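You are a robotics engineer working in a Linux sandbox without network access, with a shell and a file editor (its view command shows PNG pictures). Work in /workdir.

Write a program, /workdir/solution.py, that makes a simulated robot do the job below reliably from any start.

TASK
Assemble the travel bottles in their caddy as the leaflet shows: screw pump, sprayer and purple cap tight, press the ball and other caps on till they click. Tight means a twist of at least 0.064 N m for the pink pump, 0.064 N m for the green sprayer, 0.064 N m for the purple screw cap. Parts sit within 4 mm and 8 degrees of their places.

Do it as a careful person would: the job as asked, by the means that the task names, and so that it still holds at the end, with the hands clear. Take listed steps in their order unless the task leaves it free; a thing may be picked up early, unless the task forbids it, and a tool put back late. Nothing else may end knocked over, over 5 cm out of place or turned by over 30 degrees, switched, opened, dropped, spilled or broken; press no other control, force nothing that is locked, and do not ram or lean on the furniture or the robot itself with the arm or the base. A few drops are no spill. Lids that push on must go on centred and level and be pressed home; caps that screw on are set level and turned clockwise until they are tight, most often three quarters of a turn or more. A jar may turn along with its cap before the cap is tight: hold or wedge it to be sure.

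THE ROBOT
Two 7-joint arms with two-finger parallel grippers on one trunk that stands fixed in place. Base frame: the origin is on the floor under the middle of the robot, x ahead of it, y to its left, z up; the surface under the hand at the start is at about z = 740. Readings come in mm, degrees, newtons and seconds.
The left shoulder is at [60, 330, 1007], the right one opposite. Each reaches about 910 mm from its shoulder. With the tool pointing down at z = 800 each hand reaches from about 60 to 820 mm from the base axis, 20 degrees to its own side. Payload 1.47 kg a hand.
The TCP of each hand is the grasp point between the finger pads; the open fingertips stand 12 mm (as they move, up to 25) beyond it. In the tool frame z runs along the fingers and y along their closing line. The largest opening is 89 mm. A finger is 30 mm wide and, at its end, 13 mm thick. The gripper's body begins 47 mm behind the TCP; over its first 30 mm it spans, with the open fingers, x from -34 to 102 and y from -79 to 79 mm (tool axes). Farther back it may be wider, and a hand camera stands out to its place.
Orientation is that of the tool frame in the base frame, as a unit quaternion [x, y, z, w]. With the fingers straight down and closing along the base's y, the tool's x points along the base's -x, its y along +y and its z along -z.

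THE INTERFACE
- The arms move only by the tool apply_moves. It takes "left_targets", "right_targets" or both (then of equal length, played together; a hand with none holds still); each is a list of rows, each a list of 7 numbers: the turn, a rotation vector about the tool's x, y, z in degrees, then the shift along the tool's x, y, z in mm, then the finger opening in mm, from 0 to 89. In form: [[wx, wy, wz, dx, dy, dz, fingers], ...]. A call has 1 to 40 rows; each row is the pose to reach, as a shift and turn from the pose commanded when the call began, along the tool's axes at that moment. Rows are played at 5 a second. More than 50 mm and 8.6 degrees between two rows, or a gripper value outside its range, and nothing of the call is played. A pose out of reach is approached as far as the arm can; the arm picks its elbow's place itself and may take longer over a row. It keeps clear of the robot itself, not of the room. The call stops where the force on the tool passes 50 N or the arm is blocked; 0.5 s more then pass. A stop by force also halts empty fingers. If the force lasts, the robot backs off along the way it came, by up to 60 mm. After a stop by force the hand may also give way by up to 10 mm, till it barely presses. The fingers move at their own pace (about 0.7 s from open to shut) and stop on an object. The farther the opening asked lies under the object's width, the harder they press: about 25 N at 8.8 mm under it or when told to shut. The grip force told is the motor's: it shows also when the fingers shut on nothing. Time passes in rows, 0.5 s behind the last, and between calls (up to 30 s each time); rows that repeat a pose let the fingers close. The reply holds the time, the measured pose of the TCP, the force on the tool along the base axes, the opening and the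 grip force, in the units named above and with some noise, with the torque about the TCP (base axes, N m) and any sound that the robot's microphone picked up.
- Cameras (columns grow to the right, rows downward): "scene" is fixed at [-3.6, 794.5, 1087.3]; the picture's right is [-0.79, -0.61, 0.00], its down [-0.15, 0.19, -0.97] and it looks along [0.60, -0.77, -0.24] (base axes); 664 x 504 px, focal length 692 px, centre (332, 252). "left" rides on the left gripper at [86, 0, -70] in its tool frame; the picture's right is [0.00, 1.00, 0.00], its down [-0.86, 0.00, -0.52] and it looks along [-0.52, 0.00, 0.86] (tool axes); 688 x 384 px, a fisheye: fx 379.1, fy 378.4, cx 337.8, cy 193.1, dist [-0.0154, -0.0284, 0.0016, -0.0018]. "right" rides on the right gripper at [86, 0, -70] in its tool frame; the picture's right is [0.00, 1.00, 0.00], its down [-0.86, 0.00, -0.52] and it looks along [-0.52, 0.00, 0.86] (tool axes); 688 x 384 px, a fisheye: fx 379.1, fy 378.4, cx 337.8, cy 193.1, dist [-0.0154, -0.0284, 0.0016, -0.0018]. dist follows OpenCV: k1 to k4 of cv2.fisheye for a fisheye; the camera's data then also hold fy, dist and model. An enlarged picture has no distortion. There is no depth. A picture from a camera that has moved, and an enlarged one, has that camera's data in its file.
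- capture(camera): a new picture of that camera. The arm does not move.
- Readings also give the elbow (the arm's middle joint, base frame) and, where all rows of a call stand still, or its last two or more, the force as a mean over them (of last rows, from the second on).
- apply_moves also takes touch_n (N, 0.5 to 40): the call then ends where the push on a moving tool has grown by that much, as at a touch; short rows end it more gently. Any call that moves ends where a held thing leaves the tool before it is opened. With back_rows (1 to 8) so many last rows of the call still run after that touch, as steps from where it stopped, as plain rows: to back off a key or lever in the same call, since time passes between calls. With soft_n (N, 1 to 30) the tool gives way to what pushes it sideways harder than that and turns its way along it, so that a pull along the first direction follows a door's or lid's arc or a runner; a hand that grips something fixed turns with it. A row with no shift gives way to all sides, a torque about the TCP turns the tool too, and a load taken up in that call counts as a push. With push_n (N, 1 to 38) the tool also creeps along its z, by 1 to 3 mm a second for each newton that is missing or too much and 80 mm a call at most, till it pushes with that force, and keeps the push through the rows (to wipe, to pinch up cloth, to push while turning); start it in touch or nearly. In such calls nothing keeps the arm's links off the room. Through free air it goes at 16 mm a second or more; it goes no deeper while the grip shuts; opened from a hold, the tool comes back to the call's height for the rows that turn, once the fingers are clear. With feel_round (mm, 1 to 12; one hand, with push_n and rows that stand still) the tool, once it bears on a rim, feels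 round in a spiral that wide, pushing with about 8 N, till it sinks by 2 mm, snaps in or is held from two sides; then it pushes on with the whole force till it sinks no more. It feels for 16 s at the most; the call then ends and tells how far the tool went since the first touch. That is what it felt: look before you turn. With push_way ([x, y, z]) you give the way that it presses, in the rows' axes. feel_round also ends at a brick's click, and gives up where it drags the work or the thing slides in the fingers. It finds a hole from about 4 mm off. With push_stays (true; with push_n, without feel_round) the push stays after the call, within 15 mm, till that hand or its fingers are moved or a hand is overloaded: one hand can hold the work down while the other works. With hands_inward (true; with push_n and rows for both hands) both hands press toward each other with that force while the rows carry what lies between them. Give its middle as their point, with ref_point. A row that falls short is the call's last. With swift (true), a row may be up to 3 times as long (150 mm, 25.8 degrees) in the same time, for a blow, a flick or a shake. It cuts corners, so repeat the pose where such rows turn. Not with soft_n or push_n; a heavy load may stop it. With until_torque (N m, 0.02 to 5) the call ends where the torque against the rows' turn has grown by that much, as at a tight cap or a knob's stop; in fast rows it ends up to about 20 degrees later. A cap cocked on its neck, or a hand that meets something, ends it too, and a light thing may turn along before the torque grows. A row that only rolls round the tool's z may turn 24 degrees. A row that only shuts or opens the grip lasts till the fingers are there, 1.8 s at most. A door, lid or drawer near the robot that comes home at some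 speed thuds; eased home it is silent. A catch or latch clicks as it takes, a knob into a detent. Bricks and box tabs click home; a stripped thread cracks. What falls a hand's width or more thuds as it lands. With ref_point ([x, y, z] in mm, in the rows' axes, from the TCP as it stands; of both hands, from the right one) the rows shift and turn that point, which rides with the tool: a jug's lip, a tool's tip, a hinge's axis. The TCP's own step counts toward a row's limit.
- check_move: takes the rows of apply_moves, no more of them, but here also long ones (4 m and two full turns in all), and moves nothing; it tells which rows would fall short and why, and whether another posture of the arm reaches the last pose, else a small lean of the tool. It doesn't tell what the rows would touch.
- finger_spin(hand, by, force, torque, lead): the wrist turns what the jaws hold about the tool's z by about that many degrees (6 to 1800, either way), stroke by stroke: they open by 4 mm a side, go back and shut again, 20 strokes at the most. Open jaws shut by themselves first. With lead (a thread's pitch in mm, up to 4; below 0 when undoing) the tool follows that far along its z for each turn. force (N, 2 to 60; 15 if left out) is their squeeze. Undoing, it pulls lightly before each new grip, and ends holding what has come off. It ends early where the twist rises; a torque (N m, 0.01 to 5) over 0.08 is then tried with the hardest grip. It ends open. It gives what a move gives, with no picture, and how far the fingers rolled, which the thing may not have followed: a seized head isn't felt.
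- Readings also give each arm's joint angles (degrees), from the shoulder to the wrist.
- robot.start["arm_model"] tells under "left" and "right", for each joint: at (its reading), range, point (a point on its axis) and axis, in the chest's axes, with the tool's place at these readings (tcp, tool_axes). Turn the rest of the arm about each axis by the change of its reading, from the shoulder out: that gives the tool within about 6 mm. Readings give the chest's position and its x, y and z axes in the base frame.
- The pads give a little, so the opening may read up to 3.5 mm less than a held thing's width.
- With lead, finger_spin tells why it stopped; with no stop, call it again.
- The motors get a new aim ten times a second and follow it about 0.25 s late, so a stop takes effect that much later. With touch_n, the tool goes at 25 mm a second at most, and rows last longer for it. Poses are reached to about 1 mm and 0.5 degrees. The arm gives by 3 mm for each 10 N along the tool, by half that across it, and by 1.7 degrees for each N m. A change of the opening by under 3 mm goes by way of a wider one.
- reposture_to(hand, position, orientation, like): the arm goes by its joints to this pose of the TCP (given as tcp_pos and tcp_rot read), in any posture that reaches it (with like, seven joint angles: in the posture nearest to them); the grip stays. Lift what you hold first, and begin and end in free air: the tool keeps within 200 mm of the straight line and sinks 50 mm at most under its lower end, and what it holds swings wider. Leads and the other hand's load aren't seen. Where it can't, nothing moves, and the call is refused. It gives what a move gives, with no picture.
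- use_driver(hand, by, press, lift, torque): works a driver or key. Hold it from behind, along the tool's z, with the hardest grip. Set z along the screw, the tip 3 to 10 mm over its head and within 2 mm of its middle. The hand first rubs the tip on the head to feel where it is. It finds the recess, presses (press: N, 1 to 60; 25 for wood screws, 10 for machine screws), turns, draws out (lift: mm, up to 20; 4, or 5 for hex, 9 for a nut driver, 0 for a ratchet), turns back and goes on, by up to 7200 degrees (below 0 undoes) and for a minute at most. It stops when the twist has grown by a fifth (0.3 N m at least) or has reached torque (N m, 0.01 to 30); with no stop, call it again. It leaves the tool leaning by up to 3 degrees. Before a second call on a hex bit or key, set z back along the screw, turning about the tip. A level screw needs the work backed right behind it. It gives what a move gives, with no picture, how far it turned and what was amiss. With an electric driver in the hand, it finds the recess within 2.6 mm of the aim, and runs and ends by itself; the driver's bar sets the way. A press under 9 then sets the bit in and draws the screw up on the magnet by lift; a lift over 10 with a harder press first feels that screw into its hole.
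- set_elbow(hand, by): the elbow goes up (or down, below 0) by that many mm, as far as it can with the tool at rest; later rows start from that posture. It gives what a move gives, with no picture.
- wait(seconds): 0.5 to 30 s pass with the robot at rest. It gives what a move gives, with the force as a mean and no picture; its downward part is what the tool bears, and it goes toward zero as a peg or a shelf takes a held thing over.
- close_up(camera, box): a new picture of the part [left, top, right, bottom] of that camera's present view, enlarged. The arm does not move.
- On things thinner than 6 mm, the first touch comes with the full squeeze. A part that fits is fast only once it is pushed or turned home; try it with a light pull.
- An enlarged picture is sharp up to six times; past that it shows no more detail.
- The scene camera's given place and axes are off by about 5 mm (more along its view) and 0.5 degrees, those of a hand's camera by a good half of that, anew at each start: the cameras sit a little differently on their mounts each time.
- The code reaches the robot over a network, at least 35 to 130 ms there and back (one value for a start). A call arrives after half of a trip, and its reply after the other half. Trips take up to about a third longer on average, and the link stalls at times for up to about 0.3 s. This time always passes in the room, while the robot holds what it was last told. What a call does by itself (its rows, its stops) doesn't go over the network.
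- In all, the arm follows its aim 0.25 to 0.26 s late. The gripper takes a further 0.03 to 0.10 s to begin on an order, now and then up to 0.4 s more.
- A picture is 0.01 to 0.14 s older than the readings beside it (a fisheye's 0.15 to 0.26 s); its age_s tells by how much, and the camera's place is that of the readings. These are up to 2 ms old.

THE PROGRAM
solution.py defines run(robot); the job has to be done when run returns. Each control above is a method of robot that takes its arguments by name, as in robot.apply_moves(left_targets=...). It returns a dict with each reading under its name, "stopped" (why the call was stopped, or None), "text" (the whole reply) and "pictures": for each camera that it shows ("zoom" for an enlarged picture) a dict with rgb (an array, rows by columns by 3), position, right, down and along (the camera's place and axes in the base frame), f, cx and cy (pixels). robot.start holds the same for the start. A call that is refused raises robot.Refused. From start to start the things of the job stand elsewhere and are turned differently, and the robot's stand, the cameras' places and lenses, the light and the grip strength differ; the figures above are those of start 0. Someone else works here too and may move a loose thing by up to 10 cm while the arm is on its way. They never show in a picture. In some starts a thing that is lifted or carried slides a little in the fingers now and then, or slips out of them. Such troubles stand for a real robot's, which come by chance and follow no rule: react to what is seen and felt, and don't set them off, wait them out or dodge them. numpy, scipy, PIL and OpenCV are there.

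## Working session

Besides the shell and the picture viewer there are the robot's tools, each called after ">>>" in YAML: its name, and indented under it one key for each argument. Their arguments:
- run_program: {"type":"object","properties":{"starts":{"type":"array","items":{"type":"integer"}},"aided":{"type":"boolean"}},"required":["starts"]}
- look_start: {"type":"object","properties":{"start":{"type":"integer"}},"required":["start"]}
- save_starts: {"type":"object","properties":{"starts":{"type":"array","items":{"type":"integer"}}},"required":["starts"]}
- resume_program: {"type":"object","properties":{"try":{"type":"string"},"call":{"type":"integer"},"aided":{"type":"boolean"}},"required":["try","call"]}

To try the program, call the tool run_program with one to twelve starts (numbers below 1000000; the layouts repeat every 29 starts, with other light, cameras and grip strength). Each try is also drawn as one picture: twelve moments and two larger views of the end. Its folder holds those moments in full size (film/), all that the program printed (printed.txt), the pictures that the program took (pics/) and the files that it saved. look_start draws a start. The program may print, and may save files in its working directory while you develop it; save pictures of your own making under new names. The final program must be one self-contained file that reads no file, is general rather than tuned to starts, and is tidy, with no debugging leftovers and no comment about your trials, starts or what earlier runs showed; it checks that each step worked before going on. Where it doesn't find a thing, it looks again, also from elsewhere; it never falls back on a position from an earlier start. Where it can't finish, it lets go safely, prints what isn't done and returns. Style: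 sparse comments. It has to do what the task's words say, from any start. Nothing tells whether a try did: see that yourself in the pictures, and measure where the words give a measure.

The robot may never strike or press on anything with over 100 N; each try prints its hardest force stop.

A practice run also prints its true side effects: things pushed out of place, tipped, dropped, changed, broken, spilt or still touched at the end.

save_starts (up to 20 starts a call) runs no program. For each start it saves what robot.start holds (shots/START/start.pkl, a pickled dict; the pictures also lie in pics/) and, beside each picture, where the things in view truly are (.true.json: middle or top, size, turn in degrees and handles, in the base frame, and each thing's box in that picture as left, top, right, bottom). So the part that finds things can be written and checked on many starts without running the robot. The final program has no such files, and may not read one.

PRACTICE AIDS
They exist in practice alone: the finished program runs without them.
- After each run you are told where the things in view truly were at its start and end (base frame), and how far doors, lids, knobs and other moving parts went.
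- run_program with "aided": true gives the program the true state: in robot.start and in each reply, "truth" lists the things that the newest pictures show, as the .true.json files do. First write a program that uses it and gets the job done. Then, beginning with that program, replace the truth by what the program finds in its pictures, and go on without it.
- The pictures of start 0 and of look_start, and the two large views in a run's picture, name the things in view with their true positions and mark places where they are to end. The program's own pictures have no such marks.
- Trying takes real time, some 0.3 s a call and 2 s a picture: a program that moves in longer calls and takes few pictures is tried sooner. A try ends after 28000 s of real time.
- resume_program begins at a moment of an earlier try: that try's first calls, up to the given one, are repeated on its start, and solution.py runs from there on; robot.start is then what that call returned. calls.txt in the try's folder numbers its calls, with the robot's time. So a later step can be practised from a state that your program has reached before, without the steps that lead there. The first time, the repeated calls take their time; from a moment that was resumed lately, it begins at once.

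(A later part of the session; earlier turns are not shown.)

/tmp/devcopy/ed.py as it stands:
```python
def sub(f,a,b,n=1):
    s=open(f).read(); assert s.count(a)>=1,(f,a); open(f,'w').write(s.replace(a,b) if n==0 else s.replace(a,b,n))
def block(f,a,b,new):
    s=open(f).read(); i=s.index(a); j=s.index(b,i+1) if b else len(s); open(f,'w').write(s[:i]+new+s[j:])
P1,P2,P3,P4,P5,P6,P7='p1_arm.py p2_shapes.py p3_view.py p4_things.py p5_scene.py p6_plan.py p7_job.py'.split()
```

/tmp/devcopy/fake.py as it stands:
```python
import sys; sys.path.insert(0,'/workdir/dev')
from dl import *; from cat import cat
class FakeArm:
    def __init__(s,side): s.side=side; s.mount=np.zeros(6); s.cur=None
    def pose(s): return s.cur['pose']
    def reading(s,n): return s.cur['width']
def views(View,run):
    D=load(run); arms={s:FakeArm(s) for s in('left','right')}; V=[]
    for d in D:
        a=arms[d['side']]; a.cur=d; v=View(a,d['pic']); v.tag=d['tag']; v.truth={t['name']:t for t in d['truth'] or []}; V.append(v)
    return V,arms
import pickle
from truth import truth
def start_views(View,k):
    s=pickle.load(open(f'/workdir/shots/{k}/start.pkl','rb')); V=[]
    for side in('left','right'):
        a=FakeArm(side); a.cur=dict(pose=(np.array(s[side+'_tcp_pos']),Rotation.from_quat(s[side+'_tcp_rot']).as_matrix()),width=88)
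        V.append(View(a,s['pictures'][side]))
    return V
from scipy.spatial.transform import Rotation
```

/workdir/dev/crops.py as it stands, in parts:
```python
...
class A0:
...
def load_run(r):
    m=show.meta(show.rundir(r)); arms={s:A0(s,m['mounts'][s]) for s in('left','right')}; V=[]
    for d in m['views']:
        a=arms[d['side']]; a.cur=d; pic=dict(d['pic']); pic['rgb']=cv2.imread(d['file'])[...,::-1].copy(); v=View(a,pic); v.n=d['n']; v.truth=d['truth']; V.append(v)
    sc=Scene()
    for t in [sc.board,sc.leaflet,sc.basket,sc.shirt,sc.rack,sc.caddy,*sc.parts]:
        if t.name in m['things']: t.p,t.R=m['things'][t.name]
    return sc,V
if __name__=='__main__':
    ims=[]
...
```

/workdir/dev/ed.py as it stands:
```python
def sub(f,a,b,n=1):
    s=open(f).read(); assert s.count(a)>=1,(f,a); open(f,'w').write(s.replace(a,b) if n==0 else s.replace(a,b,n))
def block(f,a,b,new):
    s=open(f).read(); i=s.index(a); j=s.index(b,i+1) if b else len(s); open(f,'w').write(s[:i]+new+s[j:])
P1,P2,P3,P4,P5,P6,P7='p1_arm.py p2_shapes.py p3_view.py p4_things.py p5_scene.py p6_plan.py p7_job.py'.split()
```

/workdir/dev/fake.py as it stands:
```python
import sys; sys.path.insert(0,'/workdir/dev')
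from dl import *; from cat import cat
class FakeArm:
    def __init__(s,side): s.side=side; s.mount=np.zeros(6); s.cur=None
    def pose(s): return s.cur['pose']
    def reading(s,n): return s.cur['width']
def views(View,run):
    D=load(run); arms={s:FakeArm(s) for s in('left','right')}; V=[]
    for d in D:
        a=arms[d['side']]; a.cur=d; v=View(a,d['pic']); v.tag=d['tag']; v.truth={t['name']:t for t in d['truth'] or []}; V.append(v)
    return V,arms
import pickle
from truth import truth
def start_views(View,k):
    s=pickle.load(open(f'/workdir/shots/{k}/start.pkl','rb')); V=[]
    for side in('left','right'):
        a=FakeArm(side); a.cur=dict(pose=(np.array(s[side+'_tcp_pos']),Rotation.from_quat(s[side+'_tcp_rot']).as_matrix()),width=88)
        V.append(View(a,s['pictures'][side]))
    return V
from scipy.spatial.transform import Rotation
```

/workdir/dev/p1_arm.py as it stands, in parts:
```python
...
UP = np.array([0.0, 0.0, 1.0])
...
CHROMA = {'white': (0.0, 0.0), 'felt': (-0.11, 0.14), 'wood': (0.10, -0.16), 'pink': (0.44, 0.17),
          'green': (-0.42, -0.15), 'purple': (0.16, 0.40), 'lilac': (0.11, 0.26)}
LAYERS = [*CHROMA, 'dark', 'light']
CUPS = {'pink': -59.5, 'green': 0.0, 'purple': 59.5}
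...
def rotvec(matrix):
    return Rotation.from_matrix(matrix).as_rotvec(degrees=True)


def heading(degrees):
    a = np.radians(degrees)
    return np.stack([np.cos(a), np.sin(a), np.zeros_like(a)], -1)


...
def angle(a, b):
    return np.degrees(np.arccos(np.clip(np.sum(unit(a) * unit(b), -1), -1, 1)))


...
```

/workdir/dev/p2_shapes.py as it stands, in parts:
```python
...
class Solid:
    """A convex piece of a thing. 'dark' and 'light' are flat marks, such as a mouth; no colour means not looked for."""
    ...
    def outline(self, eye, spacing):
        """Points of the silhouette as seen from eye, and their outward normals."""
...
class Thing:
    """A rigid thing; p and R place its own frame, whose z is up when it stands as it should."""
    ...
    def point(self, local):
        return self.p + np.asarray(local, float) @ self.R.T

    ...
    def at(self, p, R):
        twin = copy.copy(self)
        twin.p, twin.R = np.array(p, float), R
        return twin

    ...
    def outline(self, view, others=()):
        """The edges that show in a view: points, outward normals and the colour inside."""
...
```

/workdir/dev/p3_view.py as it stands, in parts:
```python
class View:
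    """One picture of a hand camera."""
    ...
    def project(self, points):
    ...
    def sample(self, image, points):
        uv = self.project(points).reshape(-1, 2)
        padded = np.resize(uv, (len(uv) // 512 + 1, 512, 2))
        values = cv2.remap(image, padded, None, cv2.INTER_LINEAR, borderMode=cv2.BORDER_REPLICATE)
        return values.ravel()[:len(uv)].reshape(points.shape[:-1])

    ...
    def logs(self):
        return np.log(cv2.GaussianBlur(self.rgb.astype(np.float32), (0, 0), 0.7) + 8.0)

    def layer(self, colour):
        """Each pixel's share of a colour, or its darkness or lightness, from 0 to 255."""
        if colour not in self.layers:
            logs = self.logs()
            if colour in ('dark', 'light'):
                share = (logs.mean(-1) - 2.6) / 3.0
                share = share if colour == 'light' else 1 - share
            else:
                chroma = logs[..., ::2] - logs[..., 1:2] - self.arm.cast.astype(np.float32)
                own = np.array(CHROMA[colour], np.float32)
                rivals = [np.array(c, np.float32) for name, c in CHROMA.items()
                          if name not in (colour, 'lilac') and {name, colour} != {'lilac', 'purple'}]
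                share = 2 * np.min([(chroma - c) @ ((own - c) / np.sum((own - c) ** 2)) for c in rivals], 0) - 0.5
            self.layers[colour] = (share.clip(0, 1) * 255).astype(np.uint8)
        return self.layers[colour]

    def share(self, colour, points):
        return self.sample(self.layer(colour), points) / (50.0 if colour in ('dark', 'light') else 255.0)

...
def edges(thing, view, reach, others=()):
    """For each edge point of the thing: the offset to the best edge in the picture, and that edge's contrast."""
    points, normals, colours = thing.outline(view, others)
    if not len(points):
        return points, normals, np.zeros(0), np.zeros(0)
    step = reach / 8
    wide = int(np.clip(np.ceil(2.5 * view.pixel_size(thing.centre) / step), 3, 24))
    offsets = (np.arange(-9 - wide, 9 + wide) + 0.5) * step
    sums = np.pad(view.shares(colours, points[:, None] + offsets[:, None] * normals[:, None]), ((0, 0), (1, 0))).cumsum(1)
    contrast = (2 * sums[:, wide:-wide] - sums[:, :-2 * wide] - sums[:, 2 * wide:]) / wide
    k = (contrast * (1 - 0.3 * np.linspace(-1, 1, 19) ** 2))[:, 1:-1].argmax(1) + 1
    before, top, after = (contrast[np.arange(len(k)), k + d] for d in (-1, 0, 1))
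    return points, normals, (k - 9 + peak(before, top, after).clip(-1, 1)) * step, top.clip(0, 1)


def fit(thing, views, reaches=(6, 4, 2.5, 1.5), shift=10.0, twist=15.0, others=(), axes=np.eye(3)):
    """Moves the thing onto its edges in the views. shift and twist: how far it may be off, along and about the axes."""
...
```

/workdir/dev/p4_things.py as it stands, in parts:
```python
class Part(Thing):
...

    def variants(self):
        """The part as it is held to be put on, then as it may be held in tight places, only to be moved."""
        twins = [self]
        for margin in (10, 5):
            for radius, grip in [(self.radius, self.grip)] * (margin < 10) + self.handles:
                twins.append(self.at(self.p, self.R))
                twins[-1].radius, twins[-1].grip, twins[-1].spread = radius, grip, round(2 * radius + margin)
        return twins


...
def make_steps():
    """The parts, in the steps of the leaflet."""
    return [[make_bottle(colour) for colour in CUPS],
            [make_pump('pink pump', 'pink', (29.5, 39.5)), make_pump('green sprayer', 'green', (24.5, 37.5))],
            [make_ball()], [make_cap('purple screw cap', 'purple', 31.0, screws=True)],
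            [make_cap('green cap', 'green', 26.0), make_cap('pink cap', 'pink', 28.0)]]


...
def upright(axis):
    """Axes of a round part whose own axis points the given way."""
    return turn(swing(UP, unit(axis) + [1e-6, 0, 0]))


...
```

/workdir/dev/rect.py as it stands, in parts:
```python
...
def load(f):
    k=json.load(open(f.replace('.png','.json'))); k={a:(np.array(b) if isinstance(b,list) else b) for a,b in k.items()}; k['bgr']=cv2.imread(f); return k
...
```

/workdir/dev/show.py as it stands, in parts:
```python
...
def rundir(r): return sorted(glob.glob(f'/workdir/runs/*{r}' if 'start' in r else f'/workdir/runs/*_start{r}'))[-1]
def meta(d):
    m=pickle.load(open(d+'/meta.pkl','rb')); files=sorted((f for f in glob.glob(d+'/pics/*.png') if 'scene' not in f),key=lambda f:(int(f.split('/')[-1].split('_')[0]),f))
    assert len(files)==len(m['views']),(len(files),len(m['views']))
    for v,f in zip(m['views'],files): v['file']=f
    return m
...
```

View /workdir/dev/v.png

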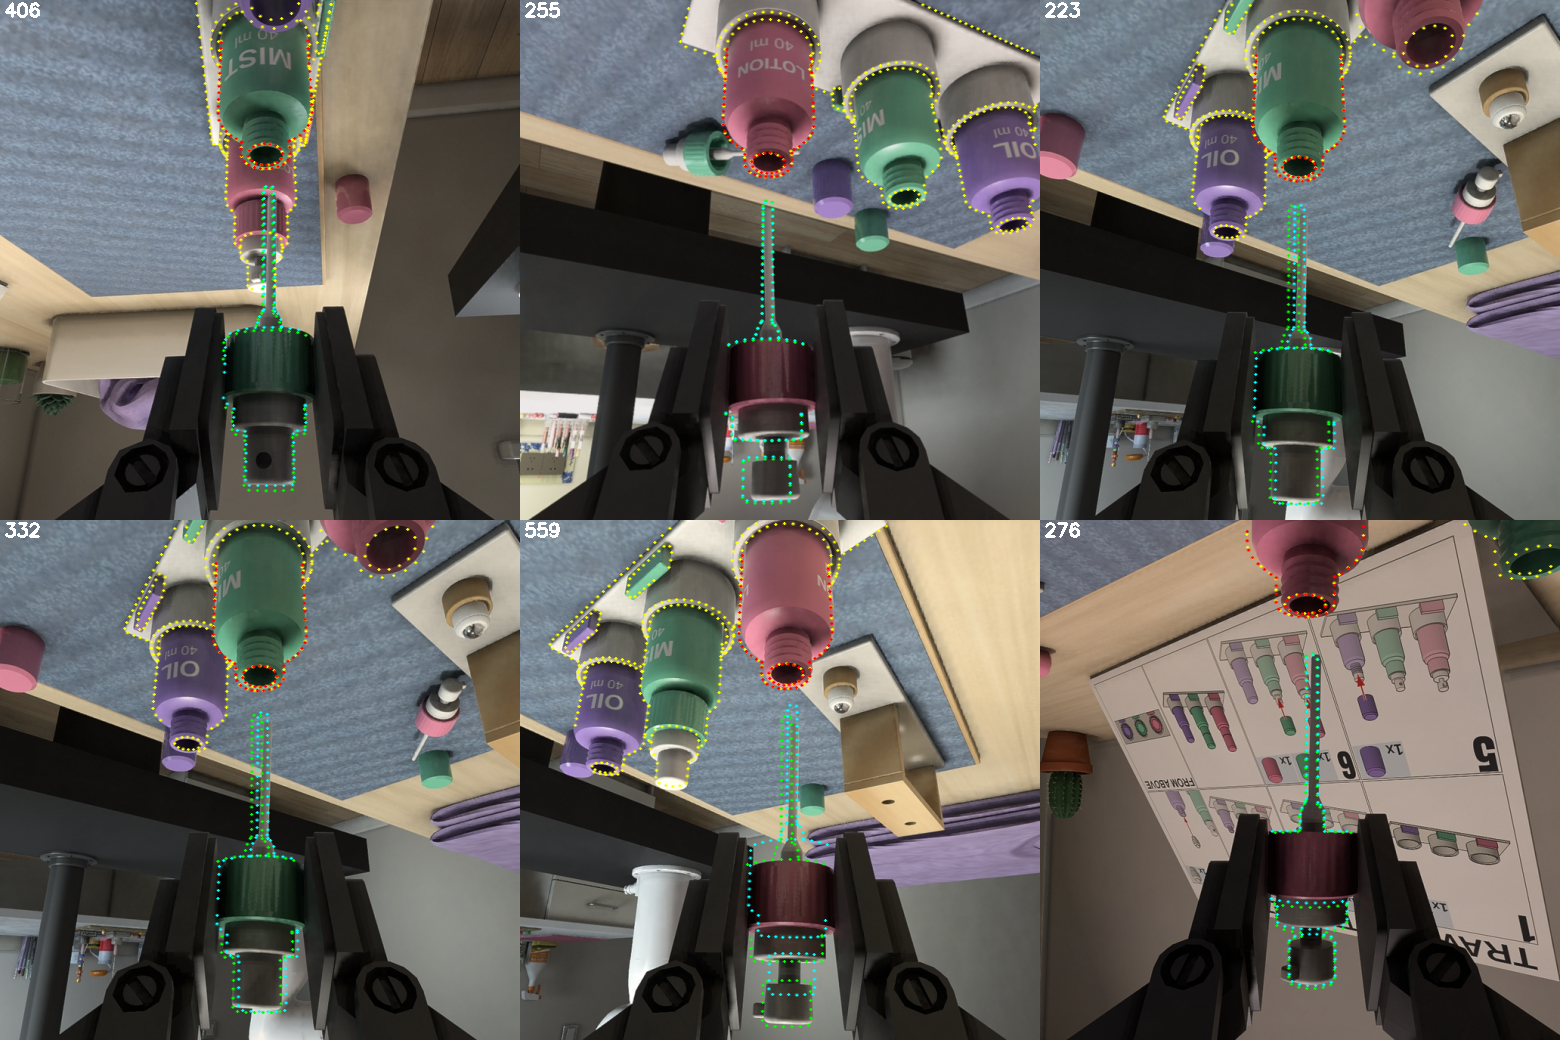

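```bash
cd /workdir/dev; cat > t_tilt.py <<'E'
import re,glob,sys,pickle,numpy as np
np.set_printoptions(precision=1,suppress=True,linewidth=200)
import show
m=show.meta(show.rundir('031_start243'))
v={x['n']:x for x in m['views']}
print(v[223]['truth']['green sprayer']); print(v[213]['truth']['green sprayer'])
for d in sorted(glob.glob('/workdir/runs/0[23]*_start*')):
    if d.split('/')[-1]<'026': continue
    L=open(d+'/log.txt').read().split('\n')
    for i,l in enumerate(L):
        m=re.match(r'( *)> insert (\w+) (pink pump|green sprayer) *$',l)
        if not m: continue
        n=0; j=i+1; tr=''
        while j<len(L) and L[j].startswith(m[1]+' '): n+="'push_n': 4" in L[j]; tr+='T'*('TROUBLE' in L[j]); j+=1
        prev=L[max(i-50,0):i]
        co=[x for x in prev if '> close_on' in x][-1]; k=prev.index(co)
        pre=[x for x in prev[:k] if 'fit '+m[3] in x]
        held=[x for x in prev[k:] if 'fit '+m[3] in x]
        route=[x for x in prev[k:] if '> route' in x]
        g=lambda s:re.search(r'like (\S+) .* tilt (\S+) az (\S+) ERR.* truetilt (\S+)',s).groups()
        print(d.split('start')[1],m[3][:5],co.split()[-1],route[-1].split()[-1],'pre',g(pre[-1])[1::2] if pre else '',g(held[0]),g(held[1]),n,tr)
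E
python3 t_tilt.py
```

```text
{'name': 'green sprayer', 'centre': [555.0, 161.0, 889.0], 'size': [25.0, 25.0, 88.0], 'yaw': -36.0, 'tilt': 4, 'foot_top_z': [844.0, 934.0]}
{'name': 'green sprayer', 'centre': [445.0, -6.0, 762.0], 'size': [25.0, 25.0, 88.0], 'yaw': -90.0, 'tilt': 94, 'foot_top_z': [743.0, 780.0]}
215 pink  yaw-2/lean53 yaw-54/lean55 pre ('107.8', '108') ('0.42', '0.2', '126', '0') ('0.43', '2.2', '126', '0') 1 
215 green yaw-136/lean59 yaw-2/lean35 pre ('94.3', '94') ('0.29', '0.1', '178', '3') ('0.30', '2.6', '178', '3') 1 
219 pink  yaw-45/lean49 yaw3/lean45 pre ('94.2', '94') ('0.17', '0.2', '-177', '2') ('0.17', '0.3', '-177', '2') 1 
219 green yaw-45/lean59 yaw-2/lean35 pre ('93.7', '94') ('0.19', '0.2', '178', '3') ('0.19', '0.2', '178', '3') 2 
220 green yaw-19/lean46 yaw72/lean45 pre ('90.6', '90') ('0.53', '0.3', '-108', '1') ('0.54', '0.3', '-108', '1') 1 
220 pink  yaw-45/lean60 yaw112/lean35 pre ('94.5', '94') ('0.46', '0.3', '-68', '2') ('0.51', '0.7', '-68', '2') 1 
222 pink  yaw36/lean60 yaw23/lean45 pre ('104.7', '105') ('0.18', '0.2', '-157', '0') ('0.21', '1.5', '-157', '0') 1 
222 green yaw45/lean59 yaw32/lean35 pre ('93.9', '94') ('0.26', '0.2', '-148', '2') ('0.27', '0.7', '-148', '2') 1 
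223 pink  yaw-1/lean55 yaw-38/lean35 pre ('89.9', '90') ('0.46', '0.2', '142', '1') ('0.47', '0.4', '142', '1') 1 
223 green yaw90/lean49 yaw-56/lean45 pre ('94.1', '94') ('0.23', '0.2', '124', '2') ('0.53', '0.6', '124', '2') 1 
226 pink  yaw180/lean49 yaw-7/lean45 pre ('94.4', '94') ('0.28', '0.3', '173', '2') ('0.29', '0.9', '173', '2') 1 
226 green yaw-12/lean39 yaw-25/lean55 pre ('94.1', '94') ('0.29', '0.3', '155', '0') ('0.32', '2.0', '155', '0') 1 
230 pink  yaw-35/lean45 yaw-38/lean45 pre ('89.9', '90') ('0.14', '0.2', '142', '3') ('0.14', '0.3', '142', '3') 1 
230 green yaw45/lean59 yaw-35/lean35 pre ('94.4', '94') ('0.13', '0.2', '145', '2') ('0.17', '0.2', '145', '2') 1 
232 pink  yaw95/lean49 yaw-46/lean45 pre ('94.3', '94') ('0.58', '0.3', '134', '1') ('0.57', '0.6', '134', '1') 1 
232 green yaw-134/lean49 yaw-13/lean45 pre ('93.7', '94') ('0.14', '0.2', '167', '2') ('0.15', '0.5', '167', '2') 1 
233 pink  yaw-80/lean45 yaw-58/lean45 pre ('90.0', '90') ('0.47', '0.1', '122', '0') ('0.48', '0.7', '122', '0') 1 
233 green yaw-45/lean59 yaw-64/lean35 pre ('93.9', '94') ('0.56', '0.3', '116', '2') ('0.56', '1.3', '116', '2') 1 
234 green yaw175/lean49 yaw-69/lean45 pre ('94.4', '94') ('0.26', '0.3', '111', '2') ('0.26', '0.3', '111', '2') 1 
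234 pink  yaw-92/lean49 yaw-56/lean45 pre ('94.1', '94') ('0.27', '0.4', '124', '3') ('0.28', '0.4', '124', '3') 5 
244 pink  yaw-2/lean53 yaw-54/lean55 pre ('107.9', '108') ('0.54', '0.5', '126', '1') ('0.54', '1.2', '126', '1') 1 
244 green yaw-135/lean59 yaw-2/lean35 pre ('94.5', '94') ('0.24', '0.2', '178', '1') ('0.23', '1.5', '178', '1') 1 
249 green yaw-19/lean46 yaw-108/lean45 pre ('90.8', '90') ('0.40', '0.4', '72', '1') ('0.42', '0.7', '72', '1') 1 
249 pink  yaw-45/lean59 yaw52/lean35 pre ('94.3', '94') ('0.37', '0.2', '-128', '0') ('0.28', '0.4', '-128', '0') 1 
252 pink  yaw-44/lean59 yaw-39/lean35 pre ('94.3', '94') ('0.15', '0.0', '141', '2') ('0.16', '1.2', '141', '2') 1 
252 green yaw1/lean59 yaw-37/lean35 pre ('94.4', '94') ('0.14', '0.3', '143', '3') ('0.17', '0.6', '143', '3') 1 
255 pink  yaw-44/lean49 yaw-37/lean45 pre ('94.3', '94') ('0.33', '0.2', '143', '1') ('0.34', '0.2', '143', '1') 1 
255 green yaw-135/lean59 yaw-37/lean35 pre ('93.9', '94') ('0.36', '0.1', '143', '1') ('0.37', '1.0', '143', '1') 1 
259 pink  yaw-35/lean45 yaw-38/lean45 pre ('89.9', '90') ('0.15', '0.1', '142', '2') ('0.15', '0.3', '142', '2') 1 
259 green yaw-45/lean59 yaw-35/lean35 pre ('93.8', '94') ('0.11', '0.2', '145', '2') ('0.18', '0.3', '145', '2') 1 
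235 pink  yaw-63/lean60 yaw-2/lean45 pre ('104.7', '105') ('0.23', '0.2', '179', '0') ('0.23', '0.6', '179', '0') 1 
235 green yaw-45/lean59 yaw-97/lean35 pre ('94.3', '94') ('0.34', '0.3', '83', '5') ('0.41', '0.5', '83', '5') 0 T
235 green yaw-45/lean59 yaw-7/lean35 pre ('94.1', '94') ('0.23', '0.2', '173', '4') ('0.23', '0.3', '173', '4') 1 
236 pink  yaw-85/lean59 yaw28/lean35 pre ('94.0', '94') ('0.22', '0.1', '-152', '4') ('0.22', '1.1', '-152', '4') 0 T
236 pink  yaw47/lean59 yaw28/lean35 pre ('93.9', '94') ('0.23', '0.1', '-152', '2') ('0.26', '1.8', '-152', '2') 1 
236 green yaw1/lean50 yaw-84/lean55 pre ('105.4', '106') ('0.31', '0.3', '96', '0') ('0.32', '2.2', '96', '0') 1 
237 pink  yaw-1/lean59 yaw-8/lean35 pre ('94.5', '94') ('0.28', '0.2', '172', '3') ('0.28', '0.2', '172', '3') 1 
237 green yaw-0/lean59 yaw61/lean35 pre ('94.0', '94') ('0.37', '0.6', '-119', '2') ('0.37', '0.7', '-119', '2') 1 
238 pink  yaw-1/lean39 yaw-29/lean55 pre ('94.5', '94') ('0.52', '0.1', '151', '1') ('0.59', '3.0', '152', '1') 1 
238 green yaw-0/lean59 yaw-95/lean35 pre ('94.2', '94') ('0.47', '0.1', '85', '1') ('0.47', '0.4', '85', '1') 1 
239 pink  yaw136/lean55 yaw-38/lean35 pre ('89.7', '90') ('0.17', '0.1', '142', '4') ('0.27', '2.5', '142', '4') 1 
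239 green yaw-0/lean59 yaw-27/lean35 pre ('94.1', '94') ('0.39', '0.3', '153', '3') ('0.41', '2.0', '153', '3') 1 
240 pink  yaw142/lean35 yaw140/lean55 pre ('89.9', '90') ('0.18', '0.3', '-40', '4') ('0.19', '0.5', '-40', '4') 1 
240 green yaw-0/lean51 yaw-122/lean55 pre ('106.3', '106') ('0.38', '0.2', '59', '4') ('0.46', '4.1', '-123', '4') 1 
241 green yaw45/lean59 yaw51/lean34 pre ('93.8', '94') ('0.38', '0.2', '-129', '0') ('0.40', '0.6', '-129', '0') 1 
241 pink  yaw-46/lean59 yaw-22/lean35 pre ('94.4', '94') ('0.36', '0.1', '158', '1') ('0.36', '0.4', '158', '1') 1 
242 pink  yaw-90/lean50 yaw29/lean55 pre ('105.1', '105') ('0.31', '0.3', '-151', '2') ('0.32', '1.2', '-151', '2') 1 
242 green yaw-90/lean59 yaw-39/lean35 pre ('94.2', '94') ('0.48', '0.2', '141', '1') ('0.49', '0.5', '141', '1') 1 
243 green yaw1/lean59 yaw41/lean35 pre ('93.7', '94') ('0.12', '0.2', '-139', '4') ('0.28', '0.6', '-139', '4') 0 T
243 green yaw45/lean59 yaw41/lean35 pre ('94.0', '94') ('0.13', '0.1', '-139', '3') ('0.25', '1.1', '-139', '3') 0 T
243 green yaw-2/lean59 yaw41/lean35 pre ('93.9', '94') ('0.14', '0.3', '-139', '2') ('0.33', '1.1', '-139', '2') 1 
243 pink  yaw-2/lean59 yaw59/lean35 pre ('94.3', '94') ('0.13', '0.4', '-121', '3') ('0.28', '1.2', '-121', '3') 0 T
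243 pink  yaw-46/lean60 yaw74/lean45 pre ('104.9', '105') ('0.30', '0.3', '-106', '1') ('0.30', '0.2', '-106', '1') 1 
245 green yaw45/lean51 yaw110/lean55 pre ('106.0', '106') ('0.62', '0.3', '-70', '1') ('0.62', '2.1', '-70', '1') 1 
245 pink  yaw45/lean55 yaw114/lean35 pre ('89.8', '90') ('0.49', '0.3', '-66', '2') ('0.50', '0.3', '-66', '2') 1 
246 pink  yaw-89/lean49 yaw-97/lean45 pre ('94.2', '94') ('0.37', '0.4', '83', '1') ('0.38', '0.4', '83', '1') 1 
246 green yaw90/lean39 yaw46/lean55 pre ('94.0', '94') ('0.56', '0.9', '-134', '2') ('0.60', '2.9', '-134', '2') 1 
247 pink  yaw90/lean50 yaw143/lean55 pre ('105.1', '105') ('0.21', '0.1', '-37', '3') ('0.23', '1.8', '-37', '3') 0 T
247 pink  yaw-46/lean50 yaw-118/lean55 pre ('105.2', '105') ('0.45', '0.4', '62', '1') ('0.47', '1.4', '62', '1') 1 
247 green yaw-45/lean51 yaw53/lean55 pre ('105.9', '106') ('0.34', '0.4', '-127', '1') ('0.35', '1.3', '-127', '1') 1 
```

```bash
cd /workdir/dev; cat ex.py; cat > t_tilt2.py <<'E'
from crops import *
import re,glob,pickle
out=[]
for d in sorted(glob.glob('/workdir/runs/03*_start*')):
    L=open(d+'/log.txt').read().split('\n'); sc,V=None,None
    for i,l in enumerate(L):
        m=re.match(r' *> check_load (\w+) v(\d+)',l)
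        if not m: continue
        k=re.match(r' *fit (pink pump|green sprayer) \[.*?moved \[(.*?)\] p\[(.*?)\] tilt (\S+) az (\S+) .*truetilt (\S+)',L[i+1])
        if not k or float(k[4])>5: continue
        if sc is None: sc,V=load_run(d.split('/')[-1])
        v=[x for x in V if x.n==int(m[2])][0]
        part=[p for p in sc.parts if p.name==k[1]][0]
        p=np.array(k[3].split(),float); t,az=float(k[4]),float(k[5])
        v.arm=copy.copy(v.arm); 
        out.append(dict(run=d.split('start')[1],name=k[1],p=p,axis=np.cos(np.radians(t))*UP+np.sin(np.radians(t))*heading(az),true=int(k[6]),view={a:b for a,b in vars(v).items() if a not in('arm',)},mount=v.arm.mount,cast=v.arm.cast))
pickle.dump(out,open('held.pkl','wb')); print(len(out))
E
python3 t_tilt2.py
```

```text
import sys,time,glob
for f in sorted(glob.glob('/workdir/dev/p[1-9]_*.py')): exec(compile(open(f).read(),f,'exec'))
exec(open('/workdir/dev/fake.py').read())
np.set_printoptions(precision=2,suppress=True,linewidth=200)
def draw(v,things,scale=1,others=(),crop=None,size=None):
    im=cv2.resize(v.rgb[...,::-1],None,fx=scale,fy=scale,interpolation=cv2.INTER_CUBIC)
    for t in things:
        P,N,C=t.outline(v,others)
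        for u in v.project(P): cv2.circle(im,tuple((((u+.5)*scale-.5)*16).astype(int).tolist()),14,(0,0,255) if 'pink' not in t.name else (0,255,255),-1,cv2.LINE_AA,4)
    if crop is not None:
        c=((v.project(crop[0])+.5)*scale); h=int(crop[1]/v.pixel_size(crop[0])*scale)
        im=cv2.getRectSubPix(im,(2*h,2*h),(float(c[0]),float(c[1])))
        if size: im=cv2.resize(im,(size,size),interpolation=cv2.INTER_AREA if 2*h>size else cv2.INTER_CUBIC)
    return im
def prep(run):
    V,arms=views(View,run); T={}
    for v in V: T.update(v.truth)
    S=[v for v in V if v.tag in('survey','start')]
    for a in arms.values(): a.cast=colour_cast([v for v in S if v.arm is a])
    b=T['blue felt board']; board=make_board().at([*b['centre'][:2],748],turn([0,0,b['yaw']]))
    calibrate(list(arms.values()),S,board)
    for v in V: v.place()
    return V,S,arms,T,board
TN={'pink bottle':'pink travel bottle','green bottle':'green travel bottle','purple bottle':'purple travel bottle','roller ball':'white roller ball','green cap':'green bottle cap','pink cap':'pink bottle cap','caddy':'white bottle caddy','rack':'wooden pump rack','board':'blue felt board'}
def mid(t): return t.point((t.corners.min(0)+t.corners.max(0))/2) if t.name!='roller ball' else t.point([0,0,10.5])
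def from_truth(part,T,views):
    t=T[TN.get(part.name,part.name)]; m=(part.corners.min(0)+part.corners.max(0))/2; best=None
    for s in((1,-1) if t['tilt']>5 else (1,)):
        a=np.cos(np.radians(t['tilt']))*UP+np.sin(np.radians(t['tilt']))*heading(np.array(t['yaw']+90.*s)); R=upright(a)
        q=part.at(np.array(t['centre'])-R@m,R); sc=fit(q,views)
        if best is None or sc>best[0]: best=sc,q
    return best
47
```

```bash
cd /workdir/dev; cat > t_tilt3.py <<'E'
from crops import *
import pickle
D=pickle.load(open('held.pkl','rb'))
parts={p.name:p for p in sum(make_steps(),[])}
def mk(d):
    v=View.__new__(View); vars(v).update(d['view']); v.arm=A0('x',(d['mount'],d['cast'])); return v,parts[d['name']].at(d['p'],upright(d['axis']))
if __name__=='__main__':
    ims=[]
    D2=sorted(D,key=lambda d:-d['true'])
    for d in D2[:14]+D2[-10:]:
        v,q=mk(d)
        # rectified strip along the axis, in the plane of the axis and the closing line
        zs=np.arange(48,-62,-0.16); ys=np.arange(-10,10,0.16)
        P=q.p+zs[:,None,None]*q.axis+ys[None,:,None]*v.R[:,1]
        im=np.dstack([v.sample(np.ascontiguousarray(v.rgb[...,k]),P) for k in (2,1,0)])
        im=(255*(im/255.)**0.6).astype(np.uint8)
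        for u in v.project(q.outline(v)[0]): pass
        k=int((48+50.5)/0.16); im[k,:35]=(0,0,255); im[k,-35:]=(0,0,255)
        cv2.putText(im,'%s %d'%(d['run'],d['true']),(2,14),0,.5,(0,255,255),1); ims.append(im)
    cat('/workdir/dev/v.png',ims,12,1)
E
python3 t_tilt3.py
```

```text
(no output)
```

View /workdir/dev/v.png

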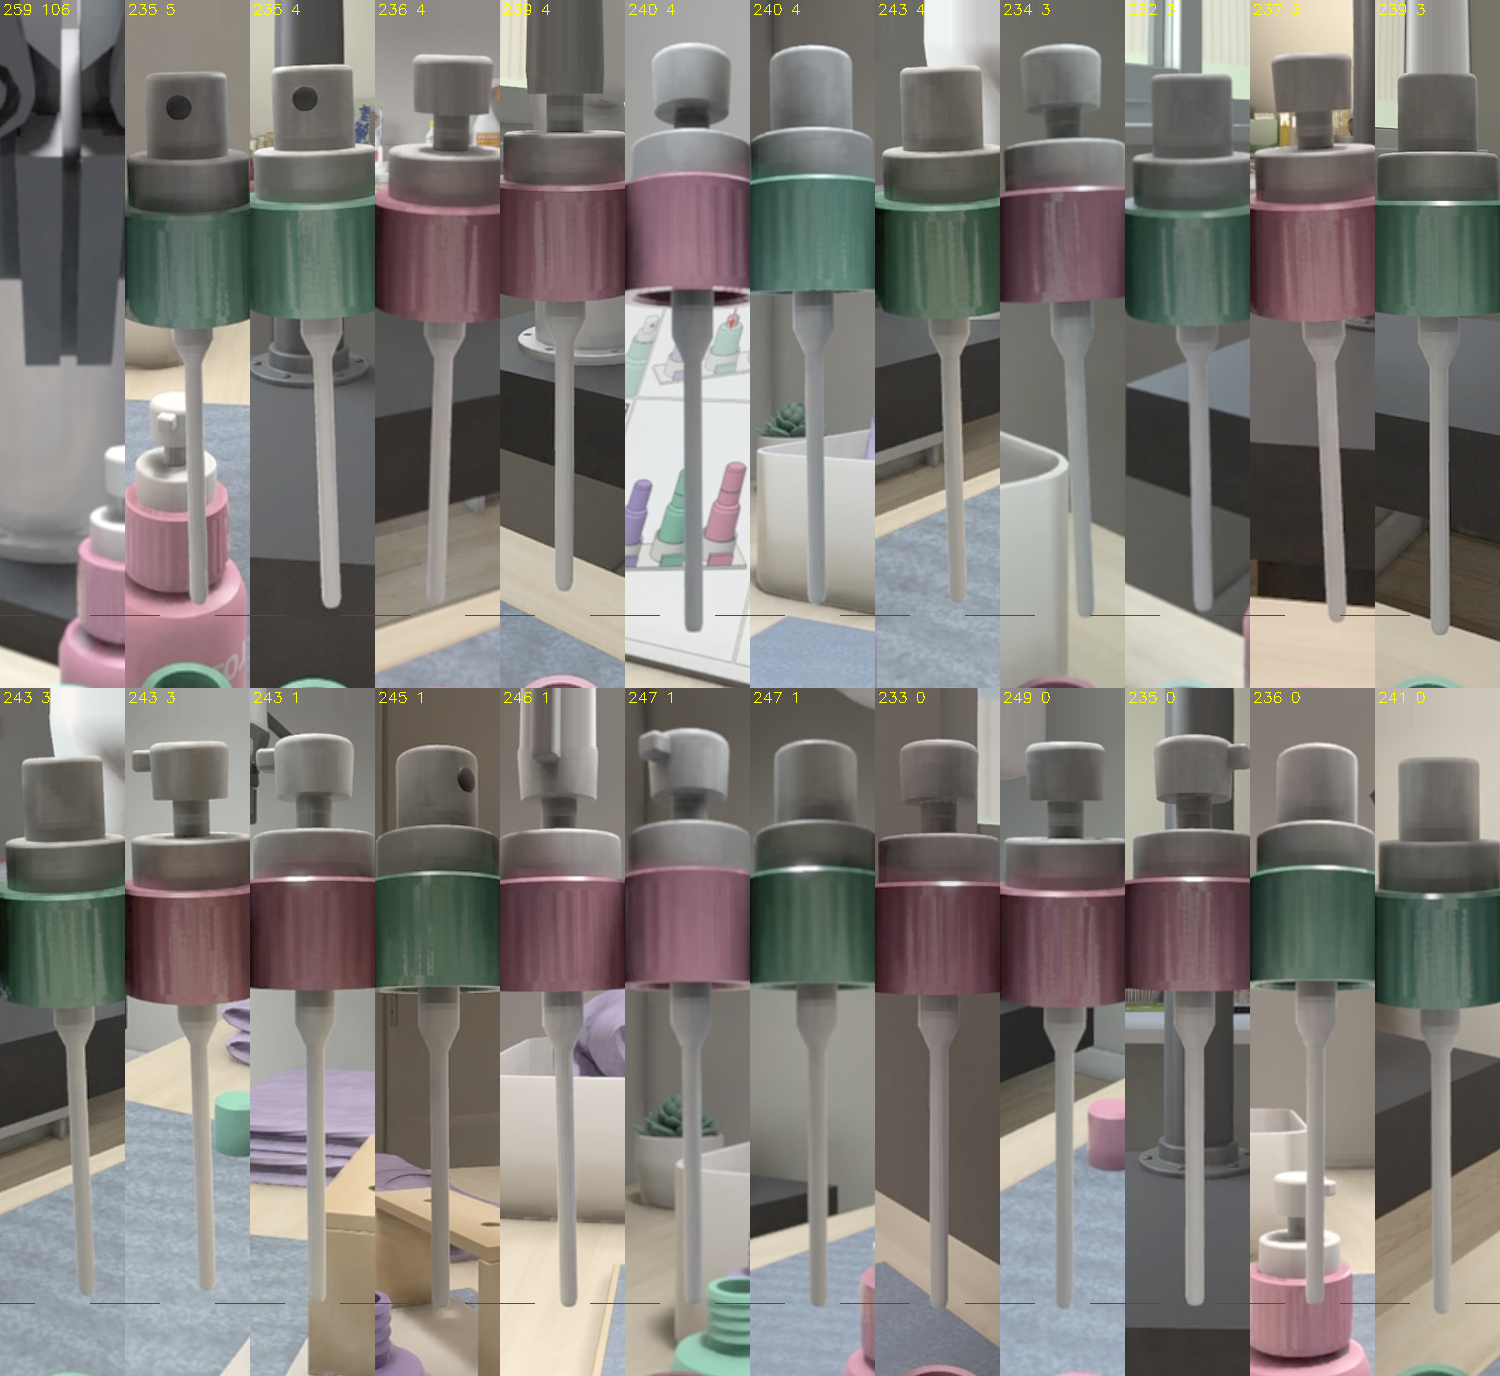

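```bash
cd /workdir/dev; python3 - <<'E'
from ed import *
sub(P1,"LAYERS = [*CHROMA, 'dark', 'light']","LAYERS = [*CHROMA, 'dark', 'light', 'grey']")
sub(P3,'''            if colour in ('dark', 'light'):
                share = (logs.mean(-1) - 2.6) / 3.0
                share = share if colour == 'light' else 1 - share
''','''            if colour not in CHROMA:
                share = (logs.mean(-1) - 2.6) / 3.0
                share = 1 - share if colour == 'dark' else share
''')
sub(P3,"(50.0 if colour in ('dark', 'light') else 255.0)","(255.0 if colour in CHROMA else 50.0)")
sub(P3,'''    k = (contrast * (1 - 0.3''','''    contrast = np.where(colours[:, None] == LAYERS.index('grey'), 1.5 * abs(contrast), contrast)
    k = (contrast * (1 - 0.3''')
sub(P4,'''    def variants(self):''','''    def shaded(self):
        """The part as it looks between the fingers, where white shows only as a step in brightness."""
        twin = Thing(self.name, [Solid('grey' if s.colour == 'white' else s.colour, s.corners) for s in self.solids], 1.2)
        twin.middle = self.middle
        return twin.at(self.p, self.R)

    def variants(self):''')
E
cat > t_tilt4.py <<'E'
from t_tilt3 import *
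res=[]; ims=[]
for d in D:
    if d['true']>10: continue
    v,q=mk(d); s=q.shaded()
    sc=fit(s,[v],eval(sys.argv[1]),eval(sys.argv[2]),eval(sys.argv[3]),axes=v.R)
    res.append((d['true'],angle(s.axis,UP),sc)); 
    if len(sys.argv)>4: print(d['run'],d['true'],'%.1f %.2f'%(angle(s.axis,UP),sc),rotvec(s.R@q.R.T)@v.R,(s.centre-q.centre)@v.R,(s.point([0,0,-50.5])-q.point([0,0,-50.5]))[:2])
r=np.array(res); print('rms',np.sqrt(np.mean((r[:,0]-r[:,1])**2)),'max',abs(r[:,0]-r[:,1]).max(),'bias',np.mean(r[:,1]-r[:,0]),'minscore',r[:,2].min())
E
python3 t_tilt4.py "(4,3,2,1.5,1)" "(0.4,0.4,0.4)" "3" v
```

```text
232 1 2.2 0.79 [-0.45  1.65  1.13] [0.18 0.06 0.75] [ 0.03 -1.78]
232 2 0.3 0.55 [-0.04  0.02 -0.35] [ 0.11 -0.05  0.21] [0.01 0.28]
233 0 2.7 0.70 [-0.02  2.64 -0.05] [0.31 0.17 0.55] [ 1.22 -2.25]
233 2 0.4 0.63 [-0.47 -0.32  0.06] [0.04 0.01 0.18] [-0.57  0.17]
234 2 2.1 0.63 [-0.94 -0.29  2.03] [-0.19  0.7   0.06] [-2.87 -0.57]
234 3 2.9 0.70 [-1.57  1.19  1.84] [-0.11  0.95  0.04] [-2.2  -2.87]
244 1 1.9 0.82 [-0.57 -2.32  0.29] [-0.24  0.16  0.07] [-2.11  1.67]
244 1 1.8 0.86 [-0.83  1.26  0.8 ] [-0.09  0.41  0.46] [ 0.91 -1.62]
249 1 0.9 0.71 [ 0.28 -1.33  0.41] [0.11 0.31 0.41] [0.1  1.64]
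249 0 0.9 0.72 [0.25 0.72 0.03] [0.22 0.35 0.28] [0.6 0.5]
252 2 1.7 0.75 [-1.34 -0.14  1.02] [-0.08  0.95  0.31] [-1.99 -1.85]
252 3 1.9 0.76 [-0.77 -1.59  1.24] [0.34 1.08 0.77] [-2.93 -0.9 ]
255 1 2.1 0.73 [-1.07  1.39  0.82] [0.13 0.11 0.39] [ 0.1  -1.94]
255 1 2.2 0.80 [-0.56  1.99  0.28] [0.4  0.17 0.65] [ 1.11 -1.86]
259 2 2.8 0.53 [-0.13  2.7   0.29] [0.38 0.52 0.49] [ 1.61 -2.33]
259 2 3.5 0.68 [-1.59  2.82  0.91] [0.16 0.57 0.53] [ 0.86 -3.58]
235 0 2.2 0.79 [0.06 1.98 0.09] [0.22 1.04 0.34] [ 1.93 -1.11]
235 5 2.4 0.72 [-1.2  -2.2   0.79] [0.51 0.31 0.87] [-1.49  2.56]
235 4 2.9 0.89 [-1.57 -2.3   1.34] [-0.24  0.87  0.08] [-2.96 -2.66]
236 4 3.6 0.74 [ 1.8   2.98 -0.61] [0.45 1.4  0.96] [2.35 1.79]
236 2 4.5 0.78 [-0.28  4.43  0.24] [0.35 1.09 0.68] [4.64 0.81]
236 0 3.0 0.60 [ 0.75 -3.25 -0.1 ] [0.32 0.63 0.49] [-0.45  3.56]
237 3 2.6 0.87 [-1.68  0.59  1.98] [0.02 1.21 0.27] [-0.09 -3.84]
237 2 1.2 0.68 [-0.99 -1.27  0.41] [0.1  0.17 0.52] [ 0.34 -1.94]
238 1 2.6 0.69 [-1.15  2.5   0.4 ] [0.77 0.18 0.79] [ 2.95 -2.25]
238 1 1.0 0.71 [-0.72  0.72  0.06] [ 0.28 -0.2   0.71] [-0.49 -0.52]
239 4 10.8 0.69 [ 0.19 10.74 -0.11] [ 0.09  0.24 -0.09] [ 8.74 -6.95]
239 3 2.7 0.83 [-0.09  2.37  0.41] [ 0.29 -0.02  0.32] [ 2.09 -1.42]
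240 4 2.9 0.78 [0.36 2.59 0.52] [0.21 0.68 0.11] [-1.49  2.44]
240 4 4.3 0.70 [-0.07 -4.47  0.75] [-0.35 -0.06 -0.4 ] [1.83 4.16]
241 0 2.4 0.75 [-0.04  2.2   0.49] [0.4  0.32 0.78] [1.86 1.28]
241 1 2.7 0.78 [-0.51  2.58  0.38] [0.27 0.67 0.9 ] [ 1.71 -2.1 ]
242 2 2.4 0.81 [ 0.55 -2.69 -0.21] [0.04 0.46 0.15] [-2.55 -1.34]
242 1 1.6 0.87 [-0.96  0.33  1.21] [ 0.04 -0.33  0.14] [-0.53 -1.12]
243 4 2.9 0.68 [-1.5   2.08  1.06] [0.17 1.38 0.41] [ 3.71 -1.11]
243 3 3.2 0.68 [-1.78  1.73  1.96] [0.15 1.16 0.43] [ 3.76 -1.81]
243 2 3.3 0.71 [-1.37  2.32  1.45] [0.11 0.96 0.4 ] [ 3.66 -0.76]
243 3 2.4 0.68 [-1.76  0.78  1.15] [0.04 1.03 0.23] [ 3.11 -1.06]
243 1 2.6 0.63 [-1.35  0.9   1.98] [ 0.11 -0.95  0.23] [1.67 0.39]
245 1 1.9 0.72 [-0.44 -2.09  0.5 ] [ 0.55 -0.08  0.56] [ 1.36 -1.97]
245 2 1.4 0.70 [-1.07  0.37  0.68] [ 0.27 -0.04  0.45] [1.02 0.83]
246 1 1.1 0.72 [-0.62 -0.62  0.85] [ 0.12 -0.15  0.26] [-0.83  0.85]
246 2 3.5 0.75 [ 0.12  2.6  -0.09] [-0.09  0.27 -0.  ] [2.02 1.7 ]
247 3 2.5 0.86 [-0.2  -2.39  0.98] [0.55 0.34 0.86] [ 3.06 -0.7 ]
247 1 0.7 0.63 [-0.49 -1.01  0.08] [0.14 0.34 0.27] [-0.05  1.38]
247 1 3.1 0.62 [-0.06 -3.51  0.39] [0.13 0.54 0.19] [-1.52 -3.5 ]
rms 1.6638969408043234 max 6.844016358813091 bias 0.5699645165740088 minscore 0.525042656665119
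```

```bash
cd /workdir/dev; cat > t_tilt5.py <<'E'
from t_tilt3 import *
def test(keep,reaches,shift,twist,sp=1.2,show=False):
    res=[]; ims=[]
    for d in D:
        if d['true']>10: continue
        v,q=mk(d); s=q.shaded(); s.spacing=sp
        for k,so in enumerate(s.solids):
            if k not in keep: so.colour=None
        sc=fit(s,[v],reaches,shift,twist,axes=v.R)
        r=rotvec(s.R@q.R.T)@v.R
        res.append((d['true'],angle(s.axis,UP),sc,r[1],angle(v.R[:,2],-UP)))
        if show and len(ims)<24 and d['true']<=1:
            zs=np.arange(48,-62,-0.16); ys=np.arange(-14,14,0.16)
            im=(255*(v.rgb[...,::-1]/255.)**0.6).astype(np.uint8).copy()
            for u in v.project(s.outline(v)[0]): cv2.circle(im,tuple((u*16).astype(int).tolist()),12,(0,0,255),-1,cv2.LINE_AA,4)
            P=q.p+zs[:,None,None]*q.axis+ys[None,:,None]*v.R[:,1]
            im=np.dstack([v.sample(np.ascontiguousarray(im[...,k]),P) for k in range(3)])
            cv2.putText(im,'%s %d %.1f'%(d['run'],d['true'],r[1]),(2,14),0,.5,(0,255,255),1); ims.append(im)
    r=np.array(res); e=r[:,1]-r[:,0]; print(keep,reaches,shift,twist,'rms %.2f max %.1f bias %.2f minscore %.2f'%(np.sqrt(np.mean(e**2)),abs(e).max(),e.mean(),r[:,2].min()),[ (l,r[(abs(r[:,4]-l)<4)&(r[:,0]<2),3].round(1).tolist()) for l in (35,45,55)])
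    if show: cat('/workdir/dev/v.png',ims[:16],8,1)
if __name__=='__main__':
  test((0,1,2,3,4),(4,3,2,1.5,1),0.4,3,show=True)
  test((0,1,2),(4,3,2,1.5,1),0.4,3)
  test((0,1),(4,3,2,1.5,1),0.4,3)
  test((0,1),(4,3,2,1.5,1),0.1,3)
  test((0,1,2),(4,3,2,1.5,1),0.4,1)
E
python3 t_tilt5.py
```

```text
(0, 1, 2, 3, 4) (4, 3, 2, 1.5, 1) 0.4 3 rms 1.66 max 6.8 bias 0.57 minscore 0.53 [(35, [1.3, 0.7, 2.0, 0.7, 2.2, 2.6, 0.3]), (45, [1.7, 2.6, -1.3, 1.4, 2.0, 0.9, -0.6]), (55, [-2.3, -3.3, 2.5, -2.1, -1.0, -3.5])]
(0, 1, 2) (4, 3, 2, 1.5, 1) 0.4 3 rms 1.53 max 5.1 bias 0.35 minscore 0.41 [(35, [4.8, -0.1, 0.1, 1.1, 0.1, -0.3, -0.2]), (45, [0.7, -0.1, -1.4, -1.6, -0.4, 0.2, -0.7]), (55, [-3.1, -2.7, 5.9, -2.3, -3.2, -2.3])]
(0, 1) (4, 3, 2, 1.5, 1) 0.4 3 rms 1.43 max 5.1 bias 0.30 minscore 0.39 [(35, [0.8, -0.6, 2.5, -0.6, -0.4, -0.3, -0.4]), (45, [0.6, -0.6, -1.5, -1.8, -0.4, 0.2, -0.7]), (55, [-2.8, -2.8, 5.9, -2.3, -1.9, -4.2])]
(0, 1) (4, 3, 2, 1.5, 1) 0.1 3 rms 1.60 max 5.7 bias 0.51 minscore 0.26 [(35, [0.9, -0.6, -1.5, -1.4, -0.9, -0.3, -0.3]), (45, [-0.1, -0.1, -1.7, -0.4, -0.4, 0.7, -1.0]), (55, [-3.0, -2.8, 0.7, -5.2, -3.5, -3.2])]
(0, 1, 2) (4, 3, 2, 1.5, 1) 0.4 1 rms 1.23 max 3.4 bias -0.74 minscore 0.29 [(35, [0.6, -0.0, 0.2, -0.2, 0.0, -0.2, -0.1]), (45, [0.5, -0.0, -1.0, -0.3, -0.2, 0.1, -0.5]), (55, [-1.3, -0.8, 0.8, -0.6, -0.8, -0.5])]
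```

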